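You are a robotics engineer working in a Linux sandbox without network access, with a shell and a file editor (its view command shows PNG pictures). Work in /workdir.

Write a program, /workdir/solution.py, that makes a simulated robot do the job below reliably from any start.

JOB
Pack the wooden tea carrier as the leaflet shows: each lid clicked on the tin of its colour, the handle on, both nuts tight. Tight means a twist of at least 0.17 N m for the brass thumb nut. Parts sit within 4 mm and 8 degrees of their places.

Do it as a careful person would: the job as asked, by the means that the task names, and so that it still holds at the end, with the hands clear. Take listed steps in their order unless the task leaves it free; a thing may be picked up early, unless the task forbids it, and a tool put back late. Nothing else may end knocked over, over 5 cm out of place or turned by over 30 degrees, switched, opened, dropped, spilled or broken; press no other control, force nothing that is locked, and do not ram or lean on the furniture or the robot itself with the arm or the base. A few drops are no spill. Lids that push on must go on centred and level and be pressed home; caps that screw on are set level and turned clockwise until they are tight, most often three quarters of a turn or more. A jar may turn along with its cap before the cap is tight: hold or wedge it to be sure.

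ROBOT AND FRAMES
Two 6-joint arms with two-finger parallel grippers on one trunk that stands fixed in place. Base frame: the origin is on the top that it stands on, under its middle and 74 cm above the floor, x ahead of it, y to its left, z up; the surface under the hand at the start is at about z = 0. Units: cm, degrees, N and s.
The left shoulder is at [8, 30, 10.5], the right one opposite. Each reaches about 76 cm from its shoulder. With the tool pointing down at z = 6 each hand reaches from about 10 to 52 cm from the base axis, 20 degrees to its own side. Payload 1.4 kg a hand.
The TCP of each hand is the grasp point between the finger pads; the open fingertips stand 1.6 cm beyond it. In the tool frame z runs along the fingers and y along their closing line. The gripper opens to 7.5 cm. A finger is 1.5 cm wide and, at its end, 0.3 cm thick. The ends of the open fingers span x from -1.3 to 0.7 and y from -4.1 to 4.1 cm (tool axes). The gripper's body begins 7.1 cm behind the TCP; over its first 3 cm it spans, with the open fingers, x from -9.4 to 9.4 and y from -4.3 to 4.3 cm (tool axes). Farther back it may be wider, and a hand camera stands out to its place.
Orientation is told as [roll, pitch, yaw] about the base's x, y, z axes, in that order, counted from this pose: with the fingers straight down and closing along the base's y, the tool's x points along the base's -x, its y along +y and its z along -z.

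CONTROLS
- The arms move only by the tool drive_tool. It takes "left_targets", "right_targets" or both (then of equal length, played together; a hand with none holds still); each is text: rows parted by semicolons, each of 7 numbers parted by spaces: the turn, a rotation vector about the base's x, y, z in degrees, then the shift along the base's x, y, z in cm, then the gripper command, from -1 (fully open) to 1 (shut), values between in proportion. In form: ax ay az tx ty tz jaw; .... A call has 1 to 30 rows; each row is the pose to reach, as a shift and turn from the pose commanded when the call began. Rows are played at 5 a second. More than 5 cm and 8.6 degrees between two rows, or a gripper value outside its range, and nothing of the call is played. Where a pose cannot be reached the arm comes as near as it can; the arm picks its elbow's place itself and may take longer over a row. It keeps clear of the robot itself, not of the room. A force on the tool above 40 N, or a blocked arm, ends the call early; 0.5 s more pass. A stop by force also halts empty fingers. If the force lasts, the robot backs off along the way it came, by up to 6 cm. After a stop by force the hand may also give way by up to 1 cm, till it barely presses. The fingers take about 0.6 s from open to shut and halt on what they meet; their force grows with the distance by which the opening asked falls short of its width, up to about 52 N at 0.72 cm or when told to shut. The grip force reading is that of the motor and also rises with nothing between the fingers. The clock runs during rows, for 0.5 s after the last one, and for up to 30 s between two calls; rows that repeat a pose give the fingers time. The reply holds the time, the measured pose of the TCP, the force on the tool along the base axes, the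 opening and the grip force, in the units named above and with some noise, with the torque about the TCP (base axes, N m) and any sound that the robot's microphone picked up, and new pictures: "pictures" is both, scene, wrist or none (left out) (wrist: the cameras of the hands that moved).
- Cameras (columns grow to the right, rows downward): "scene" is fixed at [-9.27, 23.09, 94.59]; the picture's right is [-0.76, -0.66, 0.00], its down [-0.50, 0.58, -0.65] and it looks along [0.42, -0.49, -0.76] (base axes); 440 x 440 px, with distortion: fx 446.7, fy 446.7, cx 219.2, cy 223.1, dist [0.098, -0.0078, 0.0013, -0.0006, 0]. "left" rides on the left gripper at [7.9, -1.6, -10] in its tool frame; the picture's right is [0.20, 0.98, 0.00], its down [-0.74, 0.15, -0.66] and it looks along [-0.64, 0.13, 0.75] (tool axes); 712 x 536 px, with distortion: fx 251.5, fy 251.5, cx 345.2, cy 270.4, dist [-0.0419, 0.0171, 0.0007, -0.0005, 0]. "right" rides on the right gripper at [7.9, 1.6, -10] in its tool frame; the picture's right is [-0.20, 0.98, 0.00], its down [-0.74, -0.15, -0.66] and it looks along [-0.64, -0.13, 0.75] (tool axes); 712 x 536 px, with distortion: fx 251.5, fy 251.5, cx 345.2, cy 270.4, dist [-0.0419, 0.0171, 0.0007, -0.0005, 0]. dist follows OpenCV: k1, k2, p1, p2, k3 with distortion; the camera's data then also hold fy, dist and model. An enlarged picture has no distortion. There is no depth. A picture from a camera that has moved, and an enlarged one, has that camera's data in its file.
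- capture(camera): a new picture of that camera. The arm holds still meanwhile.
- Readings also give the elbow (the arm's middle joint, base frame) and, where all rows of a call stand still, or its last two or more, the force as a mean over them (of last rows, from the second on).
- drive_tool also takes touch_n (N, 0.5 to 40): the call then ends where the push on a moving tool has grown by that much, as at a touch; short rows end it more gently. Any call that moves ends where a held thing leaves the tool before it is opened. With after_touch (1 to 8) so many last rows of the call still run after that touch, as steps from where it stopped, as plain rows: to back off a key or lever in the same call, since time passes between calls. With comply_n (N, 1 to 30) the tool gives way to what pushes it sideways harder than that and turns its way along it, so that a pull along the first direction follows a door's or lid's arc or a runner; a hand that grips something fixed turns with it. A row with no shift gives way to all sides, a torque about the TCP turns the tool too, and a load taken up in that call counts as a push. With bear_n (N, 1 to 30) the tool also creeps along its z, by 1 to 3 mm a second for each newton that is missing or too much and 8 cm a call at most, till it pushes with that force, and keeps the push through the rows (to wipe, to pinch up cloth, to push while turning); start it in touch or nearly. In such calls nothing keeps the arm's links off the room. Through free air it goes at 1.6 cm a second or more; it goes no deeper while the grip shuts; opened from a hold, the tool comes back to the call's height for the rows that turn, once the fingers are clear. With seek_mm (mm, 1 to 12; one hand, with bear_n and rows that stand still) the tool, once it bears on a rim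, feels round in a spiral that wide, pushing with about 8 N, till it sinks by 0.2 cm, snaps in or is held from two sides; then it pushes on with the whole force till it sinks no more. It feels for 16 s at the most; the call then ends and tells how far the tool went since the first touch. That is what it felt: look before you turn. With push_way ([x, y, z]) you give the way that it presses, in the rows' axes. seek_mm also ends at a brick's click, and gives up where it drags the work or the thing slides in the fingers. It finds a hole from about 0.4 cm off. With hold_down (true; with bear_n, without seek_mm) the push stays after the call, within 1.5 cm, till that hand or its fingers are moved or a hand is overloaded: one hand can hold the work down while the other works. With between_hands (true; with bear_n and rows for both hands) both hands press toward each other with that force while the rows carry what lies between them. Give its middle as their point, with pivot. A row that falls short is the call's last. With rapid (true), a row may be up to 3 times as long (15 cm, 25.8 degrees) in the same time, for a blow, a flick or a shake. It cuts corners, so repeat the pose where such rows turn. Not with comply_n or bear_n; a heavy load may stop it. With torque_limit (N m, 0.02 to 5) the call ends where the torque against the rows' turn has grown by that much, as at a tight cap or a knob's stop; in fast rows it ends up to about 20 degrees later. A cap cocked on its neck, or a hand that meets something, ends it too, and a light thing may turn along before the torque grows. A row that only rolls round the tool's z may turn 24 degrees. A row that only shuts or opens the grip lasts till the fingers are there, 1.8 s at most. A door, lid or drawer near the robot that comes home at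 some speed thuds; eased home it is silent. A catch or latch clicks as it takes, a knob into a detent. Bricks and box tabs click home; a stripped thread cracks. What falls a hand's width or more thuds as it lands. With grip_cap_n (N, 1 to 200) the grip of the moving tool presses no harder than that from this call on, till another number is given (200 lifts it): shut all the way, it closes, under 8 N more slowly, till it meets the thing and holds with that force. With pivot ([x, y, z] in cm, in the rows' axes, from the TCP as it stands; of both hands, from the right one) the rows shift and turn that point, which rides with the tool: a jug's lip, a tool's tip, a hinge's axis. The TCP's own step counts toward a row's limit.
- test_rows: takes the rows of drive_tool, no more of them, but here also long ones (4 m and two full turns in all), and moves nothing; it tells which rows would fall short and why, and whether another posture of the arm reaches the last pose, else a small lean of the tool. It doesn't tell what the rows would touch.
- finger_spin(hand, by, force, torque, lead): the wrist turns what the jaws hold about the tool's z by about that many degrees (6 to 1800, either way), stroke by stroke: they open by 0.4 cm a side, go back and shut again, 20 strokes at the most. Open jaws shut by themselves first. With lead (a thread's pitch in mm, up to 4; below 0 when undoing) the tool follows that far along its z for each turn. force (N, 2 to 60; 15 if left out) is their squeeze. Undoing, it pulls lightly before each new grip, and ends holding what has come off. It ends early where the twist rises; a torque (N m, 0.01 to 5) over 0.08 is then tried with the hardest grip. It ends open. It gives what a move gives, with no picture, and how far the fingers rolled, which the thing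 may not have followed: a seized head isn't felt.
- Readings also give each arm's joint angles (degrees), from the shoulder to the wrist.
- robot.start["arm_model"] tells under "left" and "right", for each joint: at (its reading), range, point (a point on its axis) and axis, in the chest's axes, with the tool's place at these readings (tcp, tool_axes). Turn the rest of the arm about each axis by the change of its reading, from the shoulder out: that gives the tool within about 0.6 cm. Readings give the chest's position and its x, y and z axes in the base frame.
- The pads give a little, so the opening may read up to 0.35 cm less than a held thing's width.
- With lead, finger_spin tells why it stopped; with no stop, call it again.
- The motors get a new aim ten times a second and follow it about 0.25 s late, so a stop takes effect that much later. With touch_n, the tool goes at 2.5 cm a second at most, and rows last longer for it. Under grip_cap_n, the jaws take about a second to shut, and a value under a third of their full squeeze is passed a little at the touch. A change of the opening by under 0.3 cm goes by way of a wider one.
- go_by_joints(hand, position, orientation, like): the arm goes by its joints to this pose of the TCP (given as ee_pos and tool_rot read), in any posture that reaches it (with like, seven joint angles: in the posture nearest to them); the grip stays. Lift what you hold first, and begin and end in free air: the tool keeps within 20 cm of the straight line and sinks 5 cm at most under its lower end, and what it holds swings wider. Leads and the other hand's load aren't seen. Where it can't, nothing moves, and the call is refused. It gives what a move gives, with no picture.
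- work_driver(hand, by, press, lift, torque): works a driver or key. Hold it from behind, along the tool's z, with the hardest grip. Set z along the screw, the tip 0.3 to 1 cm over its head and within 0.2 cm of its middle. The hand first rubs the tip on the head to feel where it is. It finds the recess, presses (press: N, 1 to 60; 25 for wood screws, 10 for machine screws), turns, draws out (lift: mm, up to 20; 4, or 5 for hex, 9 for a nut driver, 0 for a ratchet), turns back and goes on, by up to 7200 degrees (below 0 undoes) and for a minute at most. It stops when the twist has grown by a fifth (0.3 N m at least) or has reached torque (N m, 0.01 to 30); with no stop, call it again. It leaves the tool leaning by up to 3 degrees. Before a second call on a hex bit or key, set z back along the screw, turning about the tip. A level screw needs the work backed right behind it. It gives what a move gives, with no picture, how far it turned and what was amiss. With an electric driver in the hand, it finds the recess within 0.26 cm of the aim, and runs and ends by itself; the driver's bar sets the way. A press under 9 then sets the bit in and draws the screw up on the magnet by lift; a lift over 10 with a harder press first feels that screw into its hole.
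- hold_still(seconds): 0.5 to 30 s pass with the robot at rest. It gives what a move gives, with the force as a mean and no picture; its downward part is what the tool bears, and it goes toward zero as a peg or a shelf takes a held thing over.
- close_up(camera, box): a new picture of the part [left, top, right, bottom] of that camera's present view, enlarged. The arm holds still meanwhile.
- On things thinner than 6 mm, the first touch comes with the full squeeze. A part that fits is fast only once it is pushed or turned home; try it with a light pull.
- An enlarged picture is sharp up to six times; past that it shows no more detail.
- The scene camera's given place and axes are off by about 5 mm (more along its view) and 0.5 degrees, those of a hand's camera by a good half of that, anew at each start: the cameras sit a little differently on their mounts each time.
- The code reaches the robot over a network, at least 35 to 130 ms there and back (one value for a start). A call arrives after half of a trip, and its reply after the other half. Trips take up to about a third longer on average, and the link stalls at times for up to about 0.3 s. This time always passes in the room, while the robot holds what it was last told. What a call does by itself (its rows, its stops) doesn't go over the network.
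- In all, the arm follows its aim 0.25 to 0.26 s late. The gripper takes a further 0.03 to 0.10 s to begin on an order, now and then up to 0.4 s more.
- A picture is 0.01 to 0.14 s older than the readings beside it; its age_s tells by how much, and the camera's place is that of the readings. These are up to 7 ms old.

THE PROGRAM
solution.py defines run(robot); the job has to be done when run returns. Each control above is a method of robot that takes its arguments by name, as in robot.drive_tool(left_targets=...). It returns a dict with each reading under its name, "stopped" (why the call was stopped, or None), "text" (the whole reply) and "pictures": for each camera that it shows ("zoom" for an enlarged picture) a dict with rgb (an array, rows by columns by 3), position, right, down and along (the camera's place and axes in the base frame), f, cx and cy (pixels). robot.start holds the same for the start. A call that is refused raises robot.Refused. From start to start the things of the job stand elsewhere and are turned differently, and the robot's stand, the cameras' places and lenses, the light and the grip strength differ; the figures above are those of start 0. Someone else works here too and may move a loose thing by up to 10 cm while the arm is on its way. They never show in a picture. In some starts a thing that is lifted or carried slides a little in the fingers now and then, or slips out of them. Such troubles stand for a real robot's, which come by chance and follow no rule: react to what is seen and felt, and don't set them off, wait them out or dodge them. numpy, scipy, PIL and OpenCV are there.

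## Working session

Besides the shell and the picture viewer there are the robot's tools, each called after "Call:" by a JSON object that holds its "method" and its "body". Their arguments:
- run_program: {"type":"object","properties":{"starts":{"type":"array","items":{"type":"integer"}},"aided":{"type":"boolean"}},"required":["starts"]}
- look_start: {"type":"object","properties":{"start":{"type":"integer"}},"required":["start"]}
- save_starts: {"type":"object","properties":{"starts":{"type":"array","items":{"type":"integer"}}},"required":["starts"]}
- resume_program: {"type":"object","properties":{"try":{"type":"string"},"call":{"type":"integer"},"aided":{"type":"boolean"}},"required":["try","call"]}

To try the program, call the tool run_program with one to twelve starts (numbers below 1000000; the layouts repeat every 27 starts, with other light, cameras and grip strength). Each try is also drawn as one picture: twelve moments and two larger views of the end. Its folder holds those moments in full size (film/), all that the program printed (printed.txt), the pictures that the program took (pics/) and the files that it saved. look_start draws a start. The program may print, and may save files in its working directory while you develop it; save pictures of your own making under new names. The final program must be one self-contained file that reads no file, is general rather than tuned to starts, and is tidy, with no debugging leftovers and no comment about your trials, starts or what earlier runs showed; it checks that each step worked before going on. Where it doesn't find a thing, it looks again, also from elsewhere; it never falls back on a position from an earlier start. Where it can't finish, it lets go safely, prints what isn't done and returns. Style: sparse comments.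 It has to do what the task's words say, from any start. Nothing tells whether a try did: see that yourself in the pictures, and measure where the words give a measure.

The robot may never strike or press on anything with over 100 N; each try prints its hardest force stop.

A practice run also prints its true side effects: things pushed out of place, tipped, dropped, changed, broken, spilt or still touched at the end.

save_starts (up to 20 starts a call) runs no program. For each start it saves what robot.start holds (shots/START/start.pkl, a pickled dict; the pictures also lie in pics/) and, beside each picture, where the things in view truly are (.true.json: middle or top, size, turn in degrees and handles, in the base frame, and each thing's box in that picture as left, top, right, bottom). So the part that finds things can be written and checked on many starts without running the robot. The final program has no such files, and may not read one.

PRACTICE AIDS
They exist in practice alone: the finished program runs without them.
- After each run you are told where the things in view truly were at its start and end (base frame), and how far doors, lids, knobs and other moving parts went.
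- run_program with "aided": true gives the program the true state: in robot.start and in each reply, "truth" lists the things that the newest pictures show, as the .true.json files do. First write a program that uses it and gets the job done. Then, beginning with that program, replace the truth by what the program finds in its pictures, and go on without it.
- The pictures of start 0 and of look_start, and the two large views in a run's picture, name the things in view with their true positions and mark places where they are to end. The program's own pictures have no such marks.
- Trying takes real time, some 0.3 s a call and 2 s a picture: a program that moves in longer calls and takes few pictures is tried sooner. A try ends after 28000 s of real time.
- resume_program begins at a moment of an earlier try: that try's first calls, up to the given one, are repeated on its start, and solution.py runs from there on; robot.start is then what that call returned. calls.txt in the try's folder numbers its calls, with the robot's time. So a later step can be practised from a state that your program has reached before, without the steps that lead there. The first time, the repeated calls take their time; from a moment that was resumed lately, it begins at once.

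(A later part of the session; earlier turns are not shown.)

Call:
{"method": "run_program", "body": {"starts": [2,5,14,12], "aided": true}}

```text
start 2: the program ran to its end; ended at 732 s after 464 calls; force stops 0; side effects: none; picture: runs/015_start2/film.png
truly, at the start (base frame, cm): wooden tea carrier middle [29.0, -30.5, 6.5], turned -90.0 degrees; tea glass middle [47.3, -27.5, 3.8], turned -167.0 degrees; tea glass middle [58.3, -26.2, 3.8], turned -85.0 degrees; tea glass middle [46.7, -37.5, 3.8], turned -101.0 degrees; tea glass middle [42.9, -19.5, 3.8], turned 81.0 degrees; tea glass middle [54.5, -43.5, 3.8], turned 37.0 degrees; tea glass middle [55.4, -12.3, 3.8], turned 80.0 degrees; red tin middle [36.2, -70.0, 2.9], turned -135.0 degrees; blue tin middle [14.2, -47.4, 2.9], turned -105.0 degrees; green tin middle [24.7, -51.3, 2.9], turned 35.0 degrees; yellow tin middle [33.0, -51.8, 2.9], turned -9.0 degrees; tea infuser middle [56.5, -35.5, 3.9], turned 162.0 degrees; wooden handle bar middle [18.7, -11.0, 0.7], turned 179.0 degrees; red lid middle [42.4, -52.8, 0.6], turned -9.0 degrees; blue lid middle [49.8, -69.7, 0.6], turned -30.0 degrees; green lid middle [9.9, -59.6, 0.6], turned -125.0 degrees
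truly, at the end (base frame, cm): wooden tea carrier middle [29.0, -30.5, 6.5], turned -90.0 degrees; tea glass middle [25.0, -18.1, 4.6], turned -1.0 degrees; tea glass middle [33.0, -18.1, 4.6], turned -32.0 degrees; tea glass middle [25.1, -24.3, 4.6], turned -38.0 degrees; tea glass middle [24.9, -30.5, 4.6], turned 36.0 degrees; tea glass middle [33.2, -30.5, 4.6], turned 37.0 degrees; tea glass middle [33.1, -24.3, 4.6], turned 5.0 degrees; red tin middle [24.8, -36.7, 3.7], turned 179.0 degrees; blue tin middle [33.0, -36.6, 3.7], turned 45.0 degrees; green tin middle [24.9, -42.9, 3.7], turned 13.0 degrees; yellow tin middle [33.2, -43.0, 3.7], turned 12.0 degrees; tea infuser middle [28.9, -27.3, 4.7], turned -167.0 degrees; wooden handle bar middle [18.7, -11.0, 0.7], turned 179.0 degrees; red lid middle [24.8, -36.7, 6.4], turned -32.0 degrees; blue lid middle [33.0, -36.6, 6.4], turned 90.0 degrees; green lid middle [24.9, -42.9, 6.4], turned -143.0 degrees
the glass isn't where it was
the green tin isn't where it was
calls 465 shots 121 cpu 109

start 5: the program ran to its end; ended at 534 s after 326 calls; force stops 0; side effects: none; picture: runs/015_start5/film.png
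truly, at the start (base frame, cm): wooden tea carrier middle [22.1, -31.4, 6.5], turned 92.0 degrees; tea glass middle [58.0, -31.8, 3.8], turned 149.0 degrees; tea glass middle [22.5, -54.8, 3.8], turned -7.0 degrees; tea glass middle [48.3, -28.4, 3.8], turned -55.0 degrees; tea glass middle [29.6, -4.4, 3.8], turned -87.0 degrees; tea glass middle [46.2, -46.0, 3.8], turned -79.0 degrees; tea glass middle [46.4, -37.3, 3.8], turned -54.0 degrees; red tin middle [58.3, -53.1, 2.9], turned 73.0 degrees; blue tin middle [35.7, -29.4, 2.9], turned -148.0 degrees; green tin middle [31.5, -74.0, 2.9], turned -101.0 degrees; yellow tin middle [9.2, -52.7, 2.9], turned 53.0 degrees; tea infuser middle [48.0, -73.5, 3.9], turned 60.0 degrees; wooden handle bar middle [38.8, -11.0, 0.7], turned -5.0 degrees; red lid middle [46.7, -56.0, 0.6], turned 160.0 degrees; blue lid middle [23.9, -65.3, 0.6], turned 166.0 degrees; green lid middle [38.8, -45.3, 0.6], turned 179.0 degrees
truly, at the end (base frame, cm): wooden tea carrier middle [22.1, -31.4, 6.5], turned 92.0 degrees; tea glass middle [26.5, -43.7, 4.6], turned 98.0 degrees; tea glass middle [17.9, -31.5, 4.6], turned 40.0 degrees; tea glass middle [26.2, -31.3, 4.6], turned 15.0 degrees; tea glass middle [18.1, -37.7, 4.6], turned -175.0 degrees; tea glass middle [26.4, -37.5, 4.6], turned -153.0 degrees; tea glass middle [18.3, -43.9, 4.6], turned -158.0 degrees; red tin middle [25.9, -25.0, 3.7], turned 15.0 degrees; blue tin middle [17.9, -25.4, 3.7], turned -87.0 degrees; green tin middle [35.0, -81.5, 2.9], turned -102.0 degrees; yellow tin middle [17.6, -19.1, 3.7], turned -133.0 degrees; tea infuser middle [22.1, -34.6, 4.7], turned 117.0 degrees; wooden handle bar middle [38.8, -11.0, 0.7], turned -5.0 degrees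; red lid middle [46.7, -56.0, 0.6], turned 160.0 degrees; blue lid middle [23.9, -65.3, 0.6], turned 166.0 degrees; green lid middle [38.8, -45.3, 0.6], turned 179.0 degrees
the infuser isn't where it was
the green tin isn't where it was
the green tin can't be reached
the green tin can't be reached
the green tin can't be reached
the green tin can't be reached
calls 327 shots 91 cpu 96

start 14: the program ran to its end; ended at 800 s after 549 calls; force stops 0; side effects: none; picture: runs/015_start14/film.png
truly, at the start (base frame, cm): wooden tea carrier middle [20.9, -15.4, 6.5], turned 86.0 degrees; tea glass middle [57.2, -21.8, 3.8], turned -4.0 degrees; tea glass middle [57.4, 6.2, 3.8], turned -44.0 degrees; tea glass middle [40.3, -21.7, 3.8], turned 63.0 degrees; tea glass middle [52.1, -1.8, 3.8], turned 5.0 degrees; tea glass middle [51.5, -10.0, 3.8], turned -119.0 degrees; tea glass middle [50.0, -34.6, 3.8], turned -118.0 degrees; red tin middle [31.0, -57.1, 2.9], turned 145.0 degrees; blue tin middle [54.5, -59.0, 2.9], turned 25.0 degrees; green tin middle [29.9, -37.6, 2.9], turned 140.0 degrees; yellow tin middle [23.1, -59.7, 2.9], turned -82.0 degrees; tea infuser middle [42.8, -39.9, 3.9], turned 39.0 degrees; wooden handle bar middle [40.1, -5.9, 0.7], turned 118.0 degrees; red lid middle [53.8, -48.9, 0.6], turned 123.0 degrees; blue lid middle [11.6, -53.2, 0.6], turned 132.0 degrees; green lid middle [44.6, -59.4, 0.6], turned 67.0 degrees
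truly, at the end (base frame, cm): wooden tea carrier middle [21.3, -15.4, 6.5], turned 87.0 degrees; tea glass middle [17.2, -15.1, 4.6], turned 76.0 degrees; tea glass middle [25.1, -21.8, 4.6], turned -69.0 degrees; tea glass middle [19.5, -29.6, 4.4], turned -116.0 degrees; tea glass middle [25.3, -15.6, 4.6], turned -99.0 degrees; tea glass middle [24.8, -28.0, 4.6], turned 88.0 degrees; tea glass middle [16.8, -21.4, 4.6], turned 67.0 degrees; red tin middle [25.6, -9.3, 3.7], turned -68.0 degrees; blue tin middle [17.5, -8.9, 3.7], turned 112.0 degrees; green tin middle [26.0, -3.2, 3.7], turned -146.0 degrees; yellow tin middle [17.8, -2.7, 3.7], turned -1.0 degrees; tea infuser middle [21.1, -18.5, 4.7], turned 126.0 degrees; wooden handle bar middle [40.1, -5.9, 0.7], turned 118.0 degrees; red lid middle [25.6, -9.3, 6.4], turned -90.0 degrees; blue lid middle [17.5, -8.9, 6.4], turned -103.0 degrees; green lid middle [26.0, -3.2, 6.4], turned 97.0 degrees
the glass isn't where it was
calls 550 shots 116 cpu 119

start 12: the program ran to its end; ended at 370 s after 230 calls; force stops 0; side effects: tc tin0 is still touched; picture: runs/015_start12/film.png
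truly, at the start (base frame, cm): wooden tea carrier middle [19.3, -20.7, 6.5], turned -90.0 degrees; tea glass middle [39.7, -4.8, 3.8], turned 37.0 degrees; tea glass middle [32.7, -30.1, 3.8], turned -169.0 degrees; tea glass middle [35.3, -42.4, 3.8], turned -139.0 degrees; tea glass middle [31.2, -22.2, 3.8], turned -78.0 degrees; tea glass middle [48.9, -14.2, 3.8], turned 39.0 degrees; tea glass middle [45.4, -25.6, 3.8], turned -150.0 degrees; red tin middle [20.4, -42.1, 2.9], turned 23.0 degrees; blue tin middle [5.5, -45.7, 2.9], turned 61.0 degrees; green tin middle [33.5, -61.4, 2.9], turned 78.0 degrees; yellow tin middle [15.5, -52.6, 2.9], turned -6.0 degrees; tea infuser middle [46.8, -33.5, 3.9], turned 24.0 degrees; wooden handle bar middle [17.1, -0.5, 0.7], turned -1.0 degrees; red lid middle [48.8, -40.7, 0.6], turned -121.0 degrees; blue lid middle [48.8, -51.7, 0.6], turned -128.0 degrees; green lid middle [40.2, -13.7, 0.6], turned 24.0 degrees
truly, at the end (base frame, cm): wooden tea carrier middle [19.3, -20.7, 6.5], turned -90.0 degrees; tea glass middle [23.4, -14.6, 4.6], turned -173.0 degrees; tea glass middle [15.4, -14.4, 4.6], turned -116.0 degrees; tea glass middle [23.5, -20.7, 4.6], turned -139.0 degrees; tea glass middle [15.3, -20.8, 4.6], turned -78.0 degrees; tea glass middle [15.4, -8.4, 4.6], turned 24.0 degrees; tea glass middle [23.6, -8.3, 4.6], turned -74.0 degrees; red tin middle [26.1, -45.4, 2.9], turned 38.0 degrees; blue tin middle [5.5, -45.7, 2.9], turned 61.0 degrees; green tin middle [33.5, -61.4, 2.9], turned 78.0 degrees; yellow tin middle [15.5, -52.6, 2.9], turned -6.0 degrees; tea infuser middle [19.3, -17.5, 4.7], turned 69.0 degrees; wooden handle bar middle [17.1, -0.5, 0.7], turned -1.0 degrees; red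 lid middle [48.8, -40.7, 0.6], turned -121.0 degrees; blue lid middle [48.8, -51.7, 0.6], turned -128.0 degrees; green lid middle [40.2, -13.7, 0.6], turned 24.0 degrees
the glass isn't where it was
the red tin can't be put in place in this grip
the red tin can't be put in place in this grip
the red tin can't be put in place in this grip
the red tin can't be put in place in this grip
the red tin can't be put in place in this grip
calls 231 shots 68 cpu 73
```

```bash
cd /workdir; for r in runs/015*; do echo $r; grep -e MISHAP -e ">>" $r/notes.txt | cut -c1-220 | head -12; done
```

```text
runs/015_start12
MISHAP the glass isn't where it was
   >> call 218 drive_tool t 353.8 [25.93, -45.62, 5.02] [0.0, 0.6, 0.0] | stopped in row 10 (right hand): TOUCH
   >> call 219 drive_tool t 354.8 [25.89, -45.66, 5.03] [-0.6, -0.2, -0.9] | stopped in row 2 (right hand): TOUCH
   >> call 220 drive_tool t 356.0 [25.85, -45.67, 5.03] [0.9, 0.1, 1.9] | stopped in row 2 (right hand): TOUCH
MISHAP the red tin can't be put in place in this grip
MISHAP the red tin can't be put in place in this grip
MISHAP the red tin can't be put in place in this grip
MISHAP the red tin can't be put in place in this grip
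MISHAP the red tin can't be put in place in this grip
runs/015_start14
MISHAP the glass isn't where it was
   >> call 278 drive_tool t 364.0 [36.89, -20.04, 7.69] [1.5, -0.4, 0.9] | stopped in row 10 (right hand): TOUCH
   >> call 444 drive_tool t 635.8 [16.79, -7.93, 8.26] [0.1, 2.0, 7.4] | heard: snap
   >> call 475 drive_tool t 683.4 [16.59, -1.98, 8.26] [-0.6, -1.6, 4.0] | heard: snap
   >> call 505 drive_tool t 734.1 [24.92, -8.82, 8.52] [-0.1, -0.3, 1.8] | heard: snap
   >> call 537 drive_tool t 786.0 [25.14, -2.54, 8.14] [0.7, 2.1, 3.3] | heard: snap
runs/015_start2
MISHAP the glass isn't where it was
MISHAP the green tin isn't where it was
   >> call 321 drive_tool t 518.9 [24.88, -36.18, 7.86] [1.2, -0.7, 3.1] | heard: snap
   >> call 351 drive_tool t 560.2 [25.13, -42.03, 7.7] [-0.2, -0.8, 8.8] | heard: snap
   >> call 378 drive_tool t 601.4 [18.89, -53.29, 1.81] [0.4, -1.4, 1.3] | stopped in row 10 (right hand): TOUCH
   >> call 379 drive_tool t 602.3 [18.92, -53.34, 1.81] [-1.0, 0.8, 0.1] | stopped in row 2 (right hand): TOUCH
   >> call 380 drive_tool t 603.4 [18.97, -53.32, 1.8] [-1.5, 1.1, 0.6] | stopped in row 2 (right hand): TOUCH
   >> call 401 drive_tool t 639.0 [33.33, -36.46, 7.44] [2.0, 0.0, 8.8] | heard: snap
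   >> call 430 drive_tool t 684.4 [19.01, -53.54, 1.98] [-1.4, 0.3, -0.1] | stopped in row 10 (right hand): TOUCH
   >> call 431 drive_tool t 685.9 [18.96, -53.56, 1.98] [-0.5, 0.6, 1.2] | stopped in row 3 (right hand): TOUCH
   >> call 452 drive_tool t 718.0 [33.21, -42.31, 7.84] [-1.7, 0.3, 3.4] | heard: snap
runs/015_start5
MISHAP the infuser isn't where it was
MISHAP the green tin isn't where it was
MISHAP the green tin can't be reached
MISHAP the green tin can't be reached
MISHAP the green tin can't be reached
MISHAP the green tin can't be reached
```

```bash
cd /workdir && grep -v -e cand -e settle -e "cross gap" runs/015_start2/notes.txt | grep -A32 "fetch red lid" | cut -c1-150; grep -h -e "press" runs/015_start14/notes.txt | cut -c1-90
```

```text
fetch red lid picks [0.73 0.42 0.25 0.02 0.02 0.04 0.04 0.24 0.96 1.01] puts [1.39 0.94 1.38 1.9  2.42 2.94 4.16 5.61 1.39 2.6 ] 6 6
pick red lid [ 43.32 -52.91] cost 0.42 q [-31.  44.  66.  66.  90.  -3.] [-31.  30.  56.  86.  90.  -2.]
   locate #89 red lid 0.91 red [-0.05 -0.12  0.    0.    0.   -0.  ]
   locate #90 red lid 0.9 red [0.08 0.03 0.   0.   0.   0.  ]
   shut 5.07 28.1 [ 0.04 -0.09 -0.03  0.07  0.03  0.04]
put red lid cost 0.46 q [-22.  -9. 124.  63.  93.  29.] [-22.  -9. 103.  83.  93.  29.]
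   grip #91 0.95 98 [ 0.06  0.02  0.05 -0.12  1.37 -0.  ] [0.02 0.04 0.05 0.54 0.54 0.05]
   carrier #91 0.81 17 [ 0.04 -0.07  0.01 -0.02 -0.04 -0.17] [0.07 0.07 0.09 0.18 0.17 0.28]
put red lid cost 0.54 q [-22. -10. 124.  62.  94.  30.] [-21. -10. 104.  83.  94.  30.]
   carrier #92 0.64 63 [ 0.03  0.    0.01  0.03  0.02 -0.  ] [0.06 0.08 0.06 0.15 0.17 0.25]
   grip #92 0.89 92 [ 0.01  0.   -0.04 -0.15 -0.11  0.  ] [0.02 0.04 0.05 0.56 0.56 0.07]
   peck 0 0.4 [-0.11  0.07  0.44] [ 1.  -0.2  1.1]
   >> call 321 drive_tool t 518.9 [24.88, -36.18, 7.86] [1.2, -0.7, 3.1] | heard: snap
   press [-0.11  0.08  0.21] 0.1184229779929653 [ 1.2 -0.7  3.1] 5.07
   press [-0.11  0.11  0.14] 0.2759010344368797 [ 0.9 -2.4 12.4] 5.07
   press [-0.11  0.1   0.02] 0.36993953538437147 [ 0.1 -1.6 15.9] 5.1
   press [-0.13  0.06 -0.18] 0.27415385088772104 [ 0.1  0.  15.3] 5.1
   press [-0.14  0.08 -0.37] 0.4085356986287089 [ 0.6 -1.2 18.9] 5.1
   press [-0.16 -0.01 -0.7 ] 0.462230878174603 [ 0.7 -0.5 18.4] 5.1
   press [-0.17  0.06 -0.87] 0.3344132895522558 [-0.1 -1.1 20.5] 5.1
   press [-0.15  0.06 -1.12] 0.38968395632962927 [ 0.6 -0.3 19.3] 5.12
   press [-0.18  0.1  -1.3 ] 0.1727814088192589 [ 0.  -1.1 23.7] 5.11
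   carrier #93 0.71 44 [-0.29  0.23 -0.15  0.16  0.49  0.23] [0.05 0.02 0.04 0.15 0.17 0.32]
   grip #93 0.29 33 [ 0.05  0.03  0.04  0.03  0.2  -0.  ] [0.06 0.09 0.11 0.98 0.9  0.08]
   pressed [-0.17  0.1  -1.29] 0.1727814088192589 [ 0.  -1.1 23.7]
   carrier #94 0.74 117 [ 0.   -0.02 -0.01 -0.07  0.05 -0.24] [0.06 0.07 0.08 0.14 0.16 0.22]
   seated #94 0.85 135 [-0.06 -0.12  0.23  0.22  0.2   0.  ]
CHECKPOINT 14 call 334 done 12
fetch green lid picks [0.17 0.   0.   0.   0.   0.   0.   0.2  0.61 1.06] puts [0.3  0.8  1.41 2.09 2.83 3.72 4.15 4.91 1.12 1.93] 0 0
pick green lid [ 10.78 -59.55] cost 0.17 q [-81.  19. 106.  57.  90.   1.] [-81.  13.  79.  86.  90.   1.]
   locate #95 green lid 0.85 green [-0.01  0.02  0.    0.    0.    0.  ]
   locate #96 green lid 0.87 green [-0.07 -0.03  0.    0.    0.    0.  ]
   shut 5.09 27.6 [-0.    0.05 -0.09 -0.01 -0.05  0.38]
   press [0.07 0.07 0.28] 0.5545947262383844 [0.  1.6 1.4] 5.08
   press [0.15 0.05 0.06] 0.7531138215412088 [0.1 2.  7.4] 5.08
   press [0.15 0.04 0.02] 0.8529071752103582 [ 0.7  2.1 13.4] 5.08
   press [ 0.12  0.04 -0.18] 0.7638996122059094 [-1.3 -0.4 14.5] 5.08
   press [ 0.13  0.04 -0.36] 0.7632946874204074 [-0.4  0.1 17.2] 5.08
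   press [ 0.12  0.02 -0.67] 0.7644017977435837 [-0.7  0.4 16.3] 5.08
   press [ 0.1   0.03 -0.79] 0.8811917722319695 [ 0.7  0.7 17.5] 5.08
   press [ 0.05 -0.06 -0.98] 0.7628966952994408 [-0.3  0.8 23.7] 5.13
   press [ 0.09 -0.   -1.38] 0.7824137306026142 [-0.9  0.4 15.5] 5.08
   pressed [ 0.25  0.17 -1.38] 0.7841812320288233 [-0.9  0.4 15.5]
   press [0.05 0.03 0.25] 0.7706001886334783 [ 0.3 -1.1  1.2] 5.07
   press [0.08 0.01 0.07] 0.7702884503492949 [-0.6 -1.6  4. ] 5.07
   press [0.08 0.04 0.01] 0.9909472104535307 [-0.6  2.9 11.3] 5.07
   press [ 0.07  0.02 -0.16] 1.0472358866416946 [ 0.4  2.6 15.3] 5.07
   press [ 0.15 -0.02 -0.3 ] 1.1113887320042872 [-1.3  1.6 16.6] 5.07
   press [ 0.14 -0.06 -0.47] 0.9709890762438566 [-0.8  0.8 17.6] 5.07
   press [ 0.17 -0.07 -0.65] 0.9695927599421755 [-0.9  1.3 18.6] 5.07
   press [ 0.18 -0.1  -0.9 ] 1.1896344754359747 [-1.1  1.7 18.9] 5.07
   press [ 0.22 -0.12 -1.27] 0.7208868861914418 [-2.2 -0.4 16.9] 5.07
   pressed [ 0.22 -0.04 -1.15] 0.7473836883536329 [-2.2 -0.4 16.9]
   press [-0.02  0.07  0.22] 0.17128948425467236 [-0.1 -0.3  1.8] 5.05
   press [-0.05  0.08  0.11] 0.30539546002809115 [2.3 1.5 9.7] 5.05
   press [-0.04  0.16  0.03] 0.3654488861278818 [ 0.5 -0.5 14.1] 5.05
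   press [-0.05  0.18 -0.02] 0.5043897103832959 [-1.  -1.9 16.7] 5.05
   press [-0.02  0.16 -0.3 ] 0.657420628837686 [-1.3 -1.  17.2] 5.05
   press [ 0.03  0.1  -0.47] 0.5057784753752415 [-1.2 -1.6 18.9] 5.05
   press [-0.03  0.08 -0.65] 0.44253248275625856 [-0.7 -1.8 23.5] 5.05
   press [-0.07  0.04 -0.87] 0.36477581453224683 [-1.6 -0.7 24.4] 5.05
   press [ 0.04  0.13 -1.23] 0.7133811940884973 [-1.2 -1.  19.4] 5.11
   pressed [ 0.09  0.13 -1.2 ] 0.7133811940884973 [-1.2 -1.  19.4]
   press [-0.05 -0.02  0.19] 0.32987136426663766 [0.9 0.5 0.9] 5.07
   press [-0.03 -0.11  0.08] 0.33233187790484064 [0.7 2.1 3.3] 5.07
   press [-0.04 -0.03 -0.02] 0.6296541896275355 [3.2 2.8 9.1] 5.07
   press [-0.01 -0.07 -0.07] 0.7299347603138232 [ 1.3  2.5 12.5] 5.07
   press [-0.   -0.08 -0.1 ] 0.6304870799351884 [ 1.1  1.  18.1] 5.07
   press [ 0.   -0.12 -0.33] 0.7313192637540761 [-0.7  1.8 16.9] 5.07
   press [-0.02 -0.09 -0.55] 0.7300573696308856 [ 0.6  0.7 17.4] 5.07
   press [-0.08 -0.11 -0.84] 0.630030940497233 [-0.4  1.6 16.9] 5.08
   press [-0.11 -0.13 -0.94] 0.6300777659994878 [ 0.8  2.  22.8] 5.08
   pressed [-0.05 -0.06 -0.74] 0.6467756030810374 [ 0.8  2.  22.8]
```

```bash
cd /workdir && grep -v -e cand -e "cross gap" runs/015_start14/notes.txt | sed -n '/CHECKPOINT 1 /,/CHECKPOINT 2 /p' | grep -v settle| cut -c1-170 | head -60; grep -h seated runs/015_start14/notes.txt | cut -c1-100
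```

```text
CHECKPOINT 1 call 55 done 1
fetch glass picks [0.11 0.   0.   0.   0.   0.   0.   0.   0.56 0.76] puts [ inf  inf  inf  inf  inf  inf  inf  inf 7.92 9.48] -8 0
pick glass [ 39.05 -21.9 ] cost 0.56 q [14. 34. 75. 77. 90.  3.] [14. 25. 63. 87. 90.  3.]
   locate #22 glass 0.74 yellow [0.08 0.08 0.   0.   0.   0.  ]
   locate #23 glass 0.68 None [-0.1  -0.08  0.    0.    0.    0.  ]
   shut 4.42 14.5 [-0.04 -0.   -0.05 -0.19 -0.03  0.13]
put glass cost 6.81 q [ 13. -23. 134.  74.  90.   6.] [ 12. -37. 118.  87.  90.   5.]
   grip #24 0.44 56 [-0.23 -0.01  0.29  0.04  0.94  0.  ] [0.06 0.03 0.07 0.3  0.31 0.04]
   carrier #24 0.91 704 [ 0.05  0.09 -0.03  0.07  0.09  0.08] [0.03 0.03 0.04 0.12 0.15 0.12]
put glass cost 6.81 q [ 13. -22. 134.  74.  90.   6.] [ 12. -37. 118.  87.  90.   5.]
   carrier #25 0.88 468 [-0.17  0.08  0.04  0.17  0.26  0.11] [0.02 0.03 0.03 0.1  0.11 0.11]
   grip #25 0.26 35 [-0.07 -0.1  -0.06  0.06 -0.19 -0.  ] [0.05 0.05 0.07 0.46 0.41 0.07]
   peck 0 1.2 [0.03 0.09 1.29] [-0.3 -0.5  1.1]
   peck 0 0.5 [-0.48  0.11  0.69] [-1.5 -3.2  4.1]
   peck 0 0.05 [-0.54  0.16  0.53] [ 1.3 -1.  13.9]
   peck 1 0.06 [-0.26  0.17  0.39] [ 0.   1.8 19. ]
   peck 2 0.05 [-0.03 -0.01  0.35] [ 1.8 -2.5 16.3]
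   carrier #26 0.88 420 [ 0.1   0.05  0.01 -0.01  0.14  0.37] [0.02 0.02 0.03 0.09 0.12 0.11]
   grip #26 0.29 40 [-0.18 -0.01  0.1   0.19 -0.98 -0.  ] [0.05 0.03 0.1  0.46 0.41 0.07]
   peck 3 0.05 [-0.16  0.13  0.36] [-1.8 -1.5 19.4]
   peck 4 0.05 [0.14 0.1  0.31] [ 1.3 -2.9 19.4]
   peck 5 0.05 [0.04 0.01 0.33] [ 2.  -4.9 18.5]
   carrier #27 0.86 407 [ 0.11  0.05  0.05 -0.04  0.04  0.93] [0.03 0.02 0.03 0.1  0.13 0.12]
   grip #27 0.26 35 [-0.06 -0.04  0.21  0.01  0.02 -0.  ] [0.05 0.03 0.09 0.47 0.4  0.06]
   peck 6 0.05 [-0.02  0.12  0.23] [ 0.3 -0.6 19.6]
   carrier #28 0.86 414 [ 0.1  -0.15 -0.25 -0.47  0.28  0.65] [0.03 0.02 0.03 0.1  0.12 0.13]
   grip #28 0.34 48 [-0.01 -0.25 -0.01  0.59 -1.53  0.  ] [0.04 0.03 0.07 0.34 0.33 0.05]
   inserted [-0.07  0.3   0.4 ] 0.7602749785329133 [ 0.3 -0.6 19.6]
   carrier #29 0.86 735 [ 0.29 -0.04  0.05 -0.01 -0.23  0.41] [0.03 0.03 0.03 0.1  0.14 0.12]
   seated #29 0.25 38 [-0.01  0.06  0.31  1.53 -0.39 -0.  ]
CHECKPOINT 2 call 173 done 2
   seated #21 0.73 81 [ 0.11 -0.05 -0.17 -0.86 -0.81 -0.  ]
   seated #29 0.25 38 [-0.01  0.06  0.31  1.53 -0.39 -0.  ]
   seated #35 0.77 97 [-0.12  0.05  0.03  0.79 -0.22 -0.  ]
   seated #41 0.69 81 [ 0.06 -0.01 -0.12  0.05  0.42 -0.  ]
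   seated #47 0.81 110 [-0.03  0.04  0.05 -0.25 -0.16  0.  ]
   seated #59 0.82 95 [ 0.07 -0.03  0.05 -0.02  0.02 -0.  ]
   seated #67 0.85 104 [-0.04  0.01  0.07  0.28 -0.55 -0.  ]
   seated #73 0.73 103 [-0.01  0.03  0.08 -1.07  0.11 -0.  ]
   seated #79 0.68 109 [-0.07  0.02 -0.19 -0.75  0.73  0.  ]
   seated #85 0.68 118 [-0.05  0.02 -0.03  0.28  0.66  0.  ]
   seated #91 0.78 140 [-0.1  -0.11  0.4   0.17 -0.98  0.  ]
   seated #97 0.79 134 [-0.07  0.07  0.24  0.05  0.04  0.  ]
   seated #103 0.71 120 [-0.07  0.13  0.13 -0.46  0.03  0.  ]
   seated #109 0.77 115 [-0.06  0.06  0.29 -0.18 -0.1  -0.  ]
   seated #115 0.73 126 [-0.02 -0.01  0.11 -0.02 -0.27 -0.  ]
```

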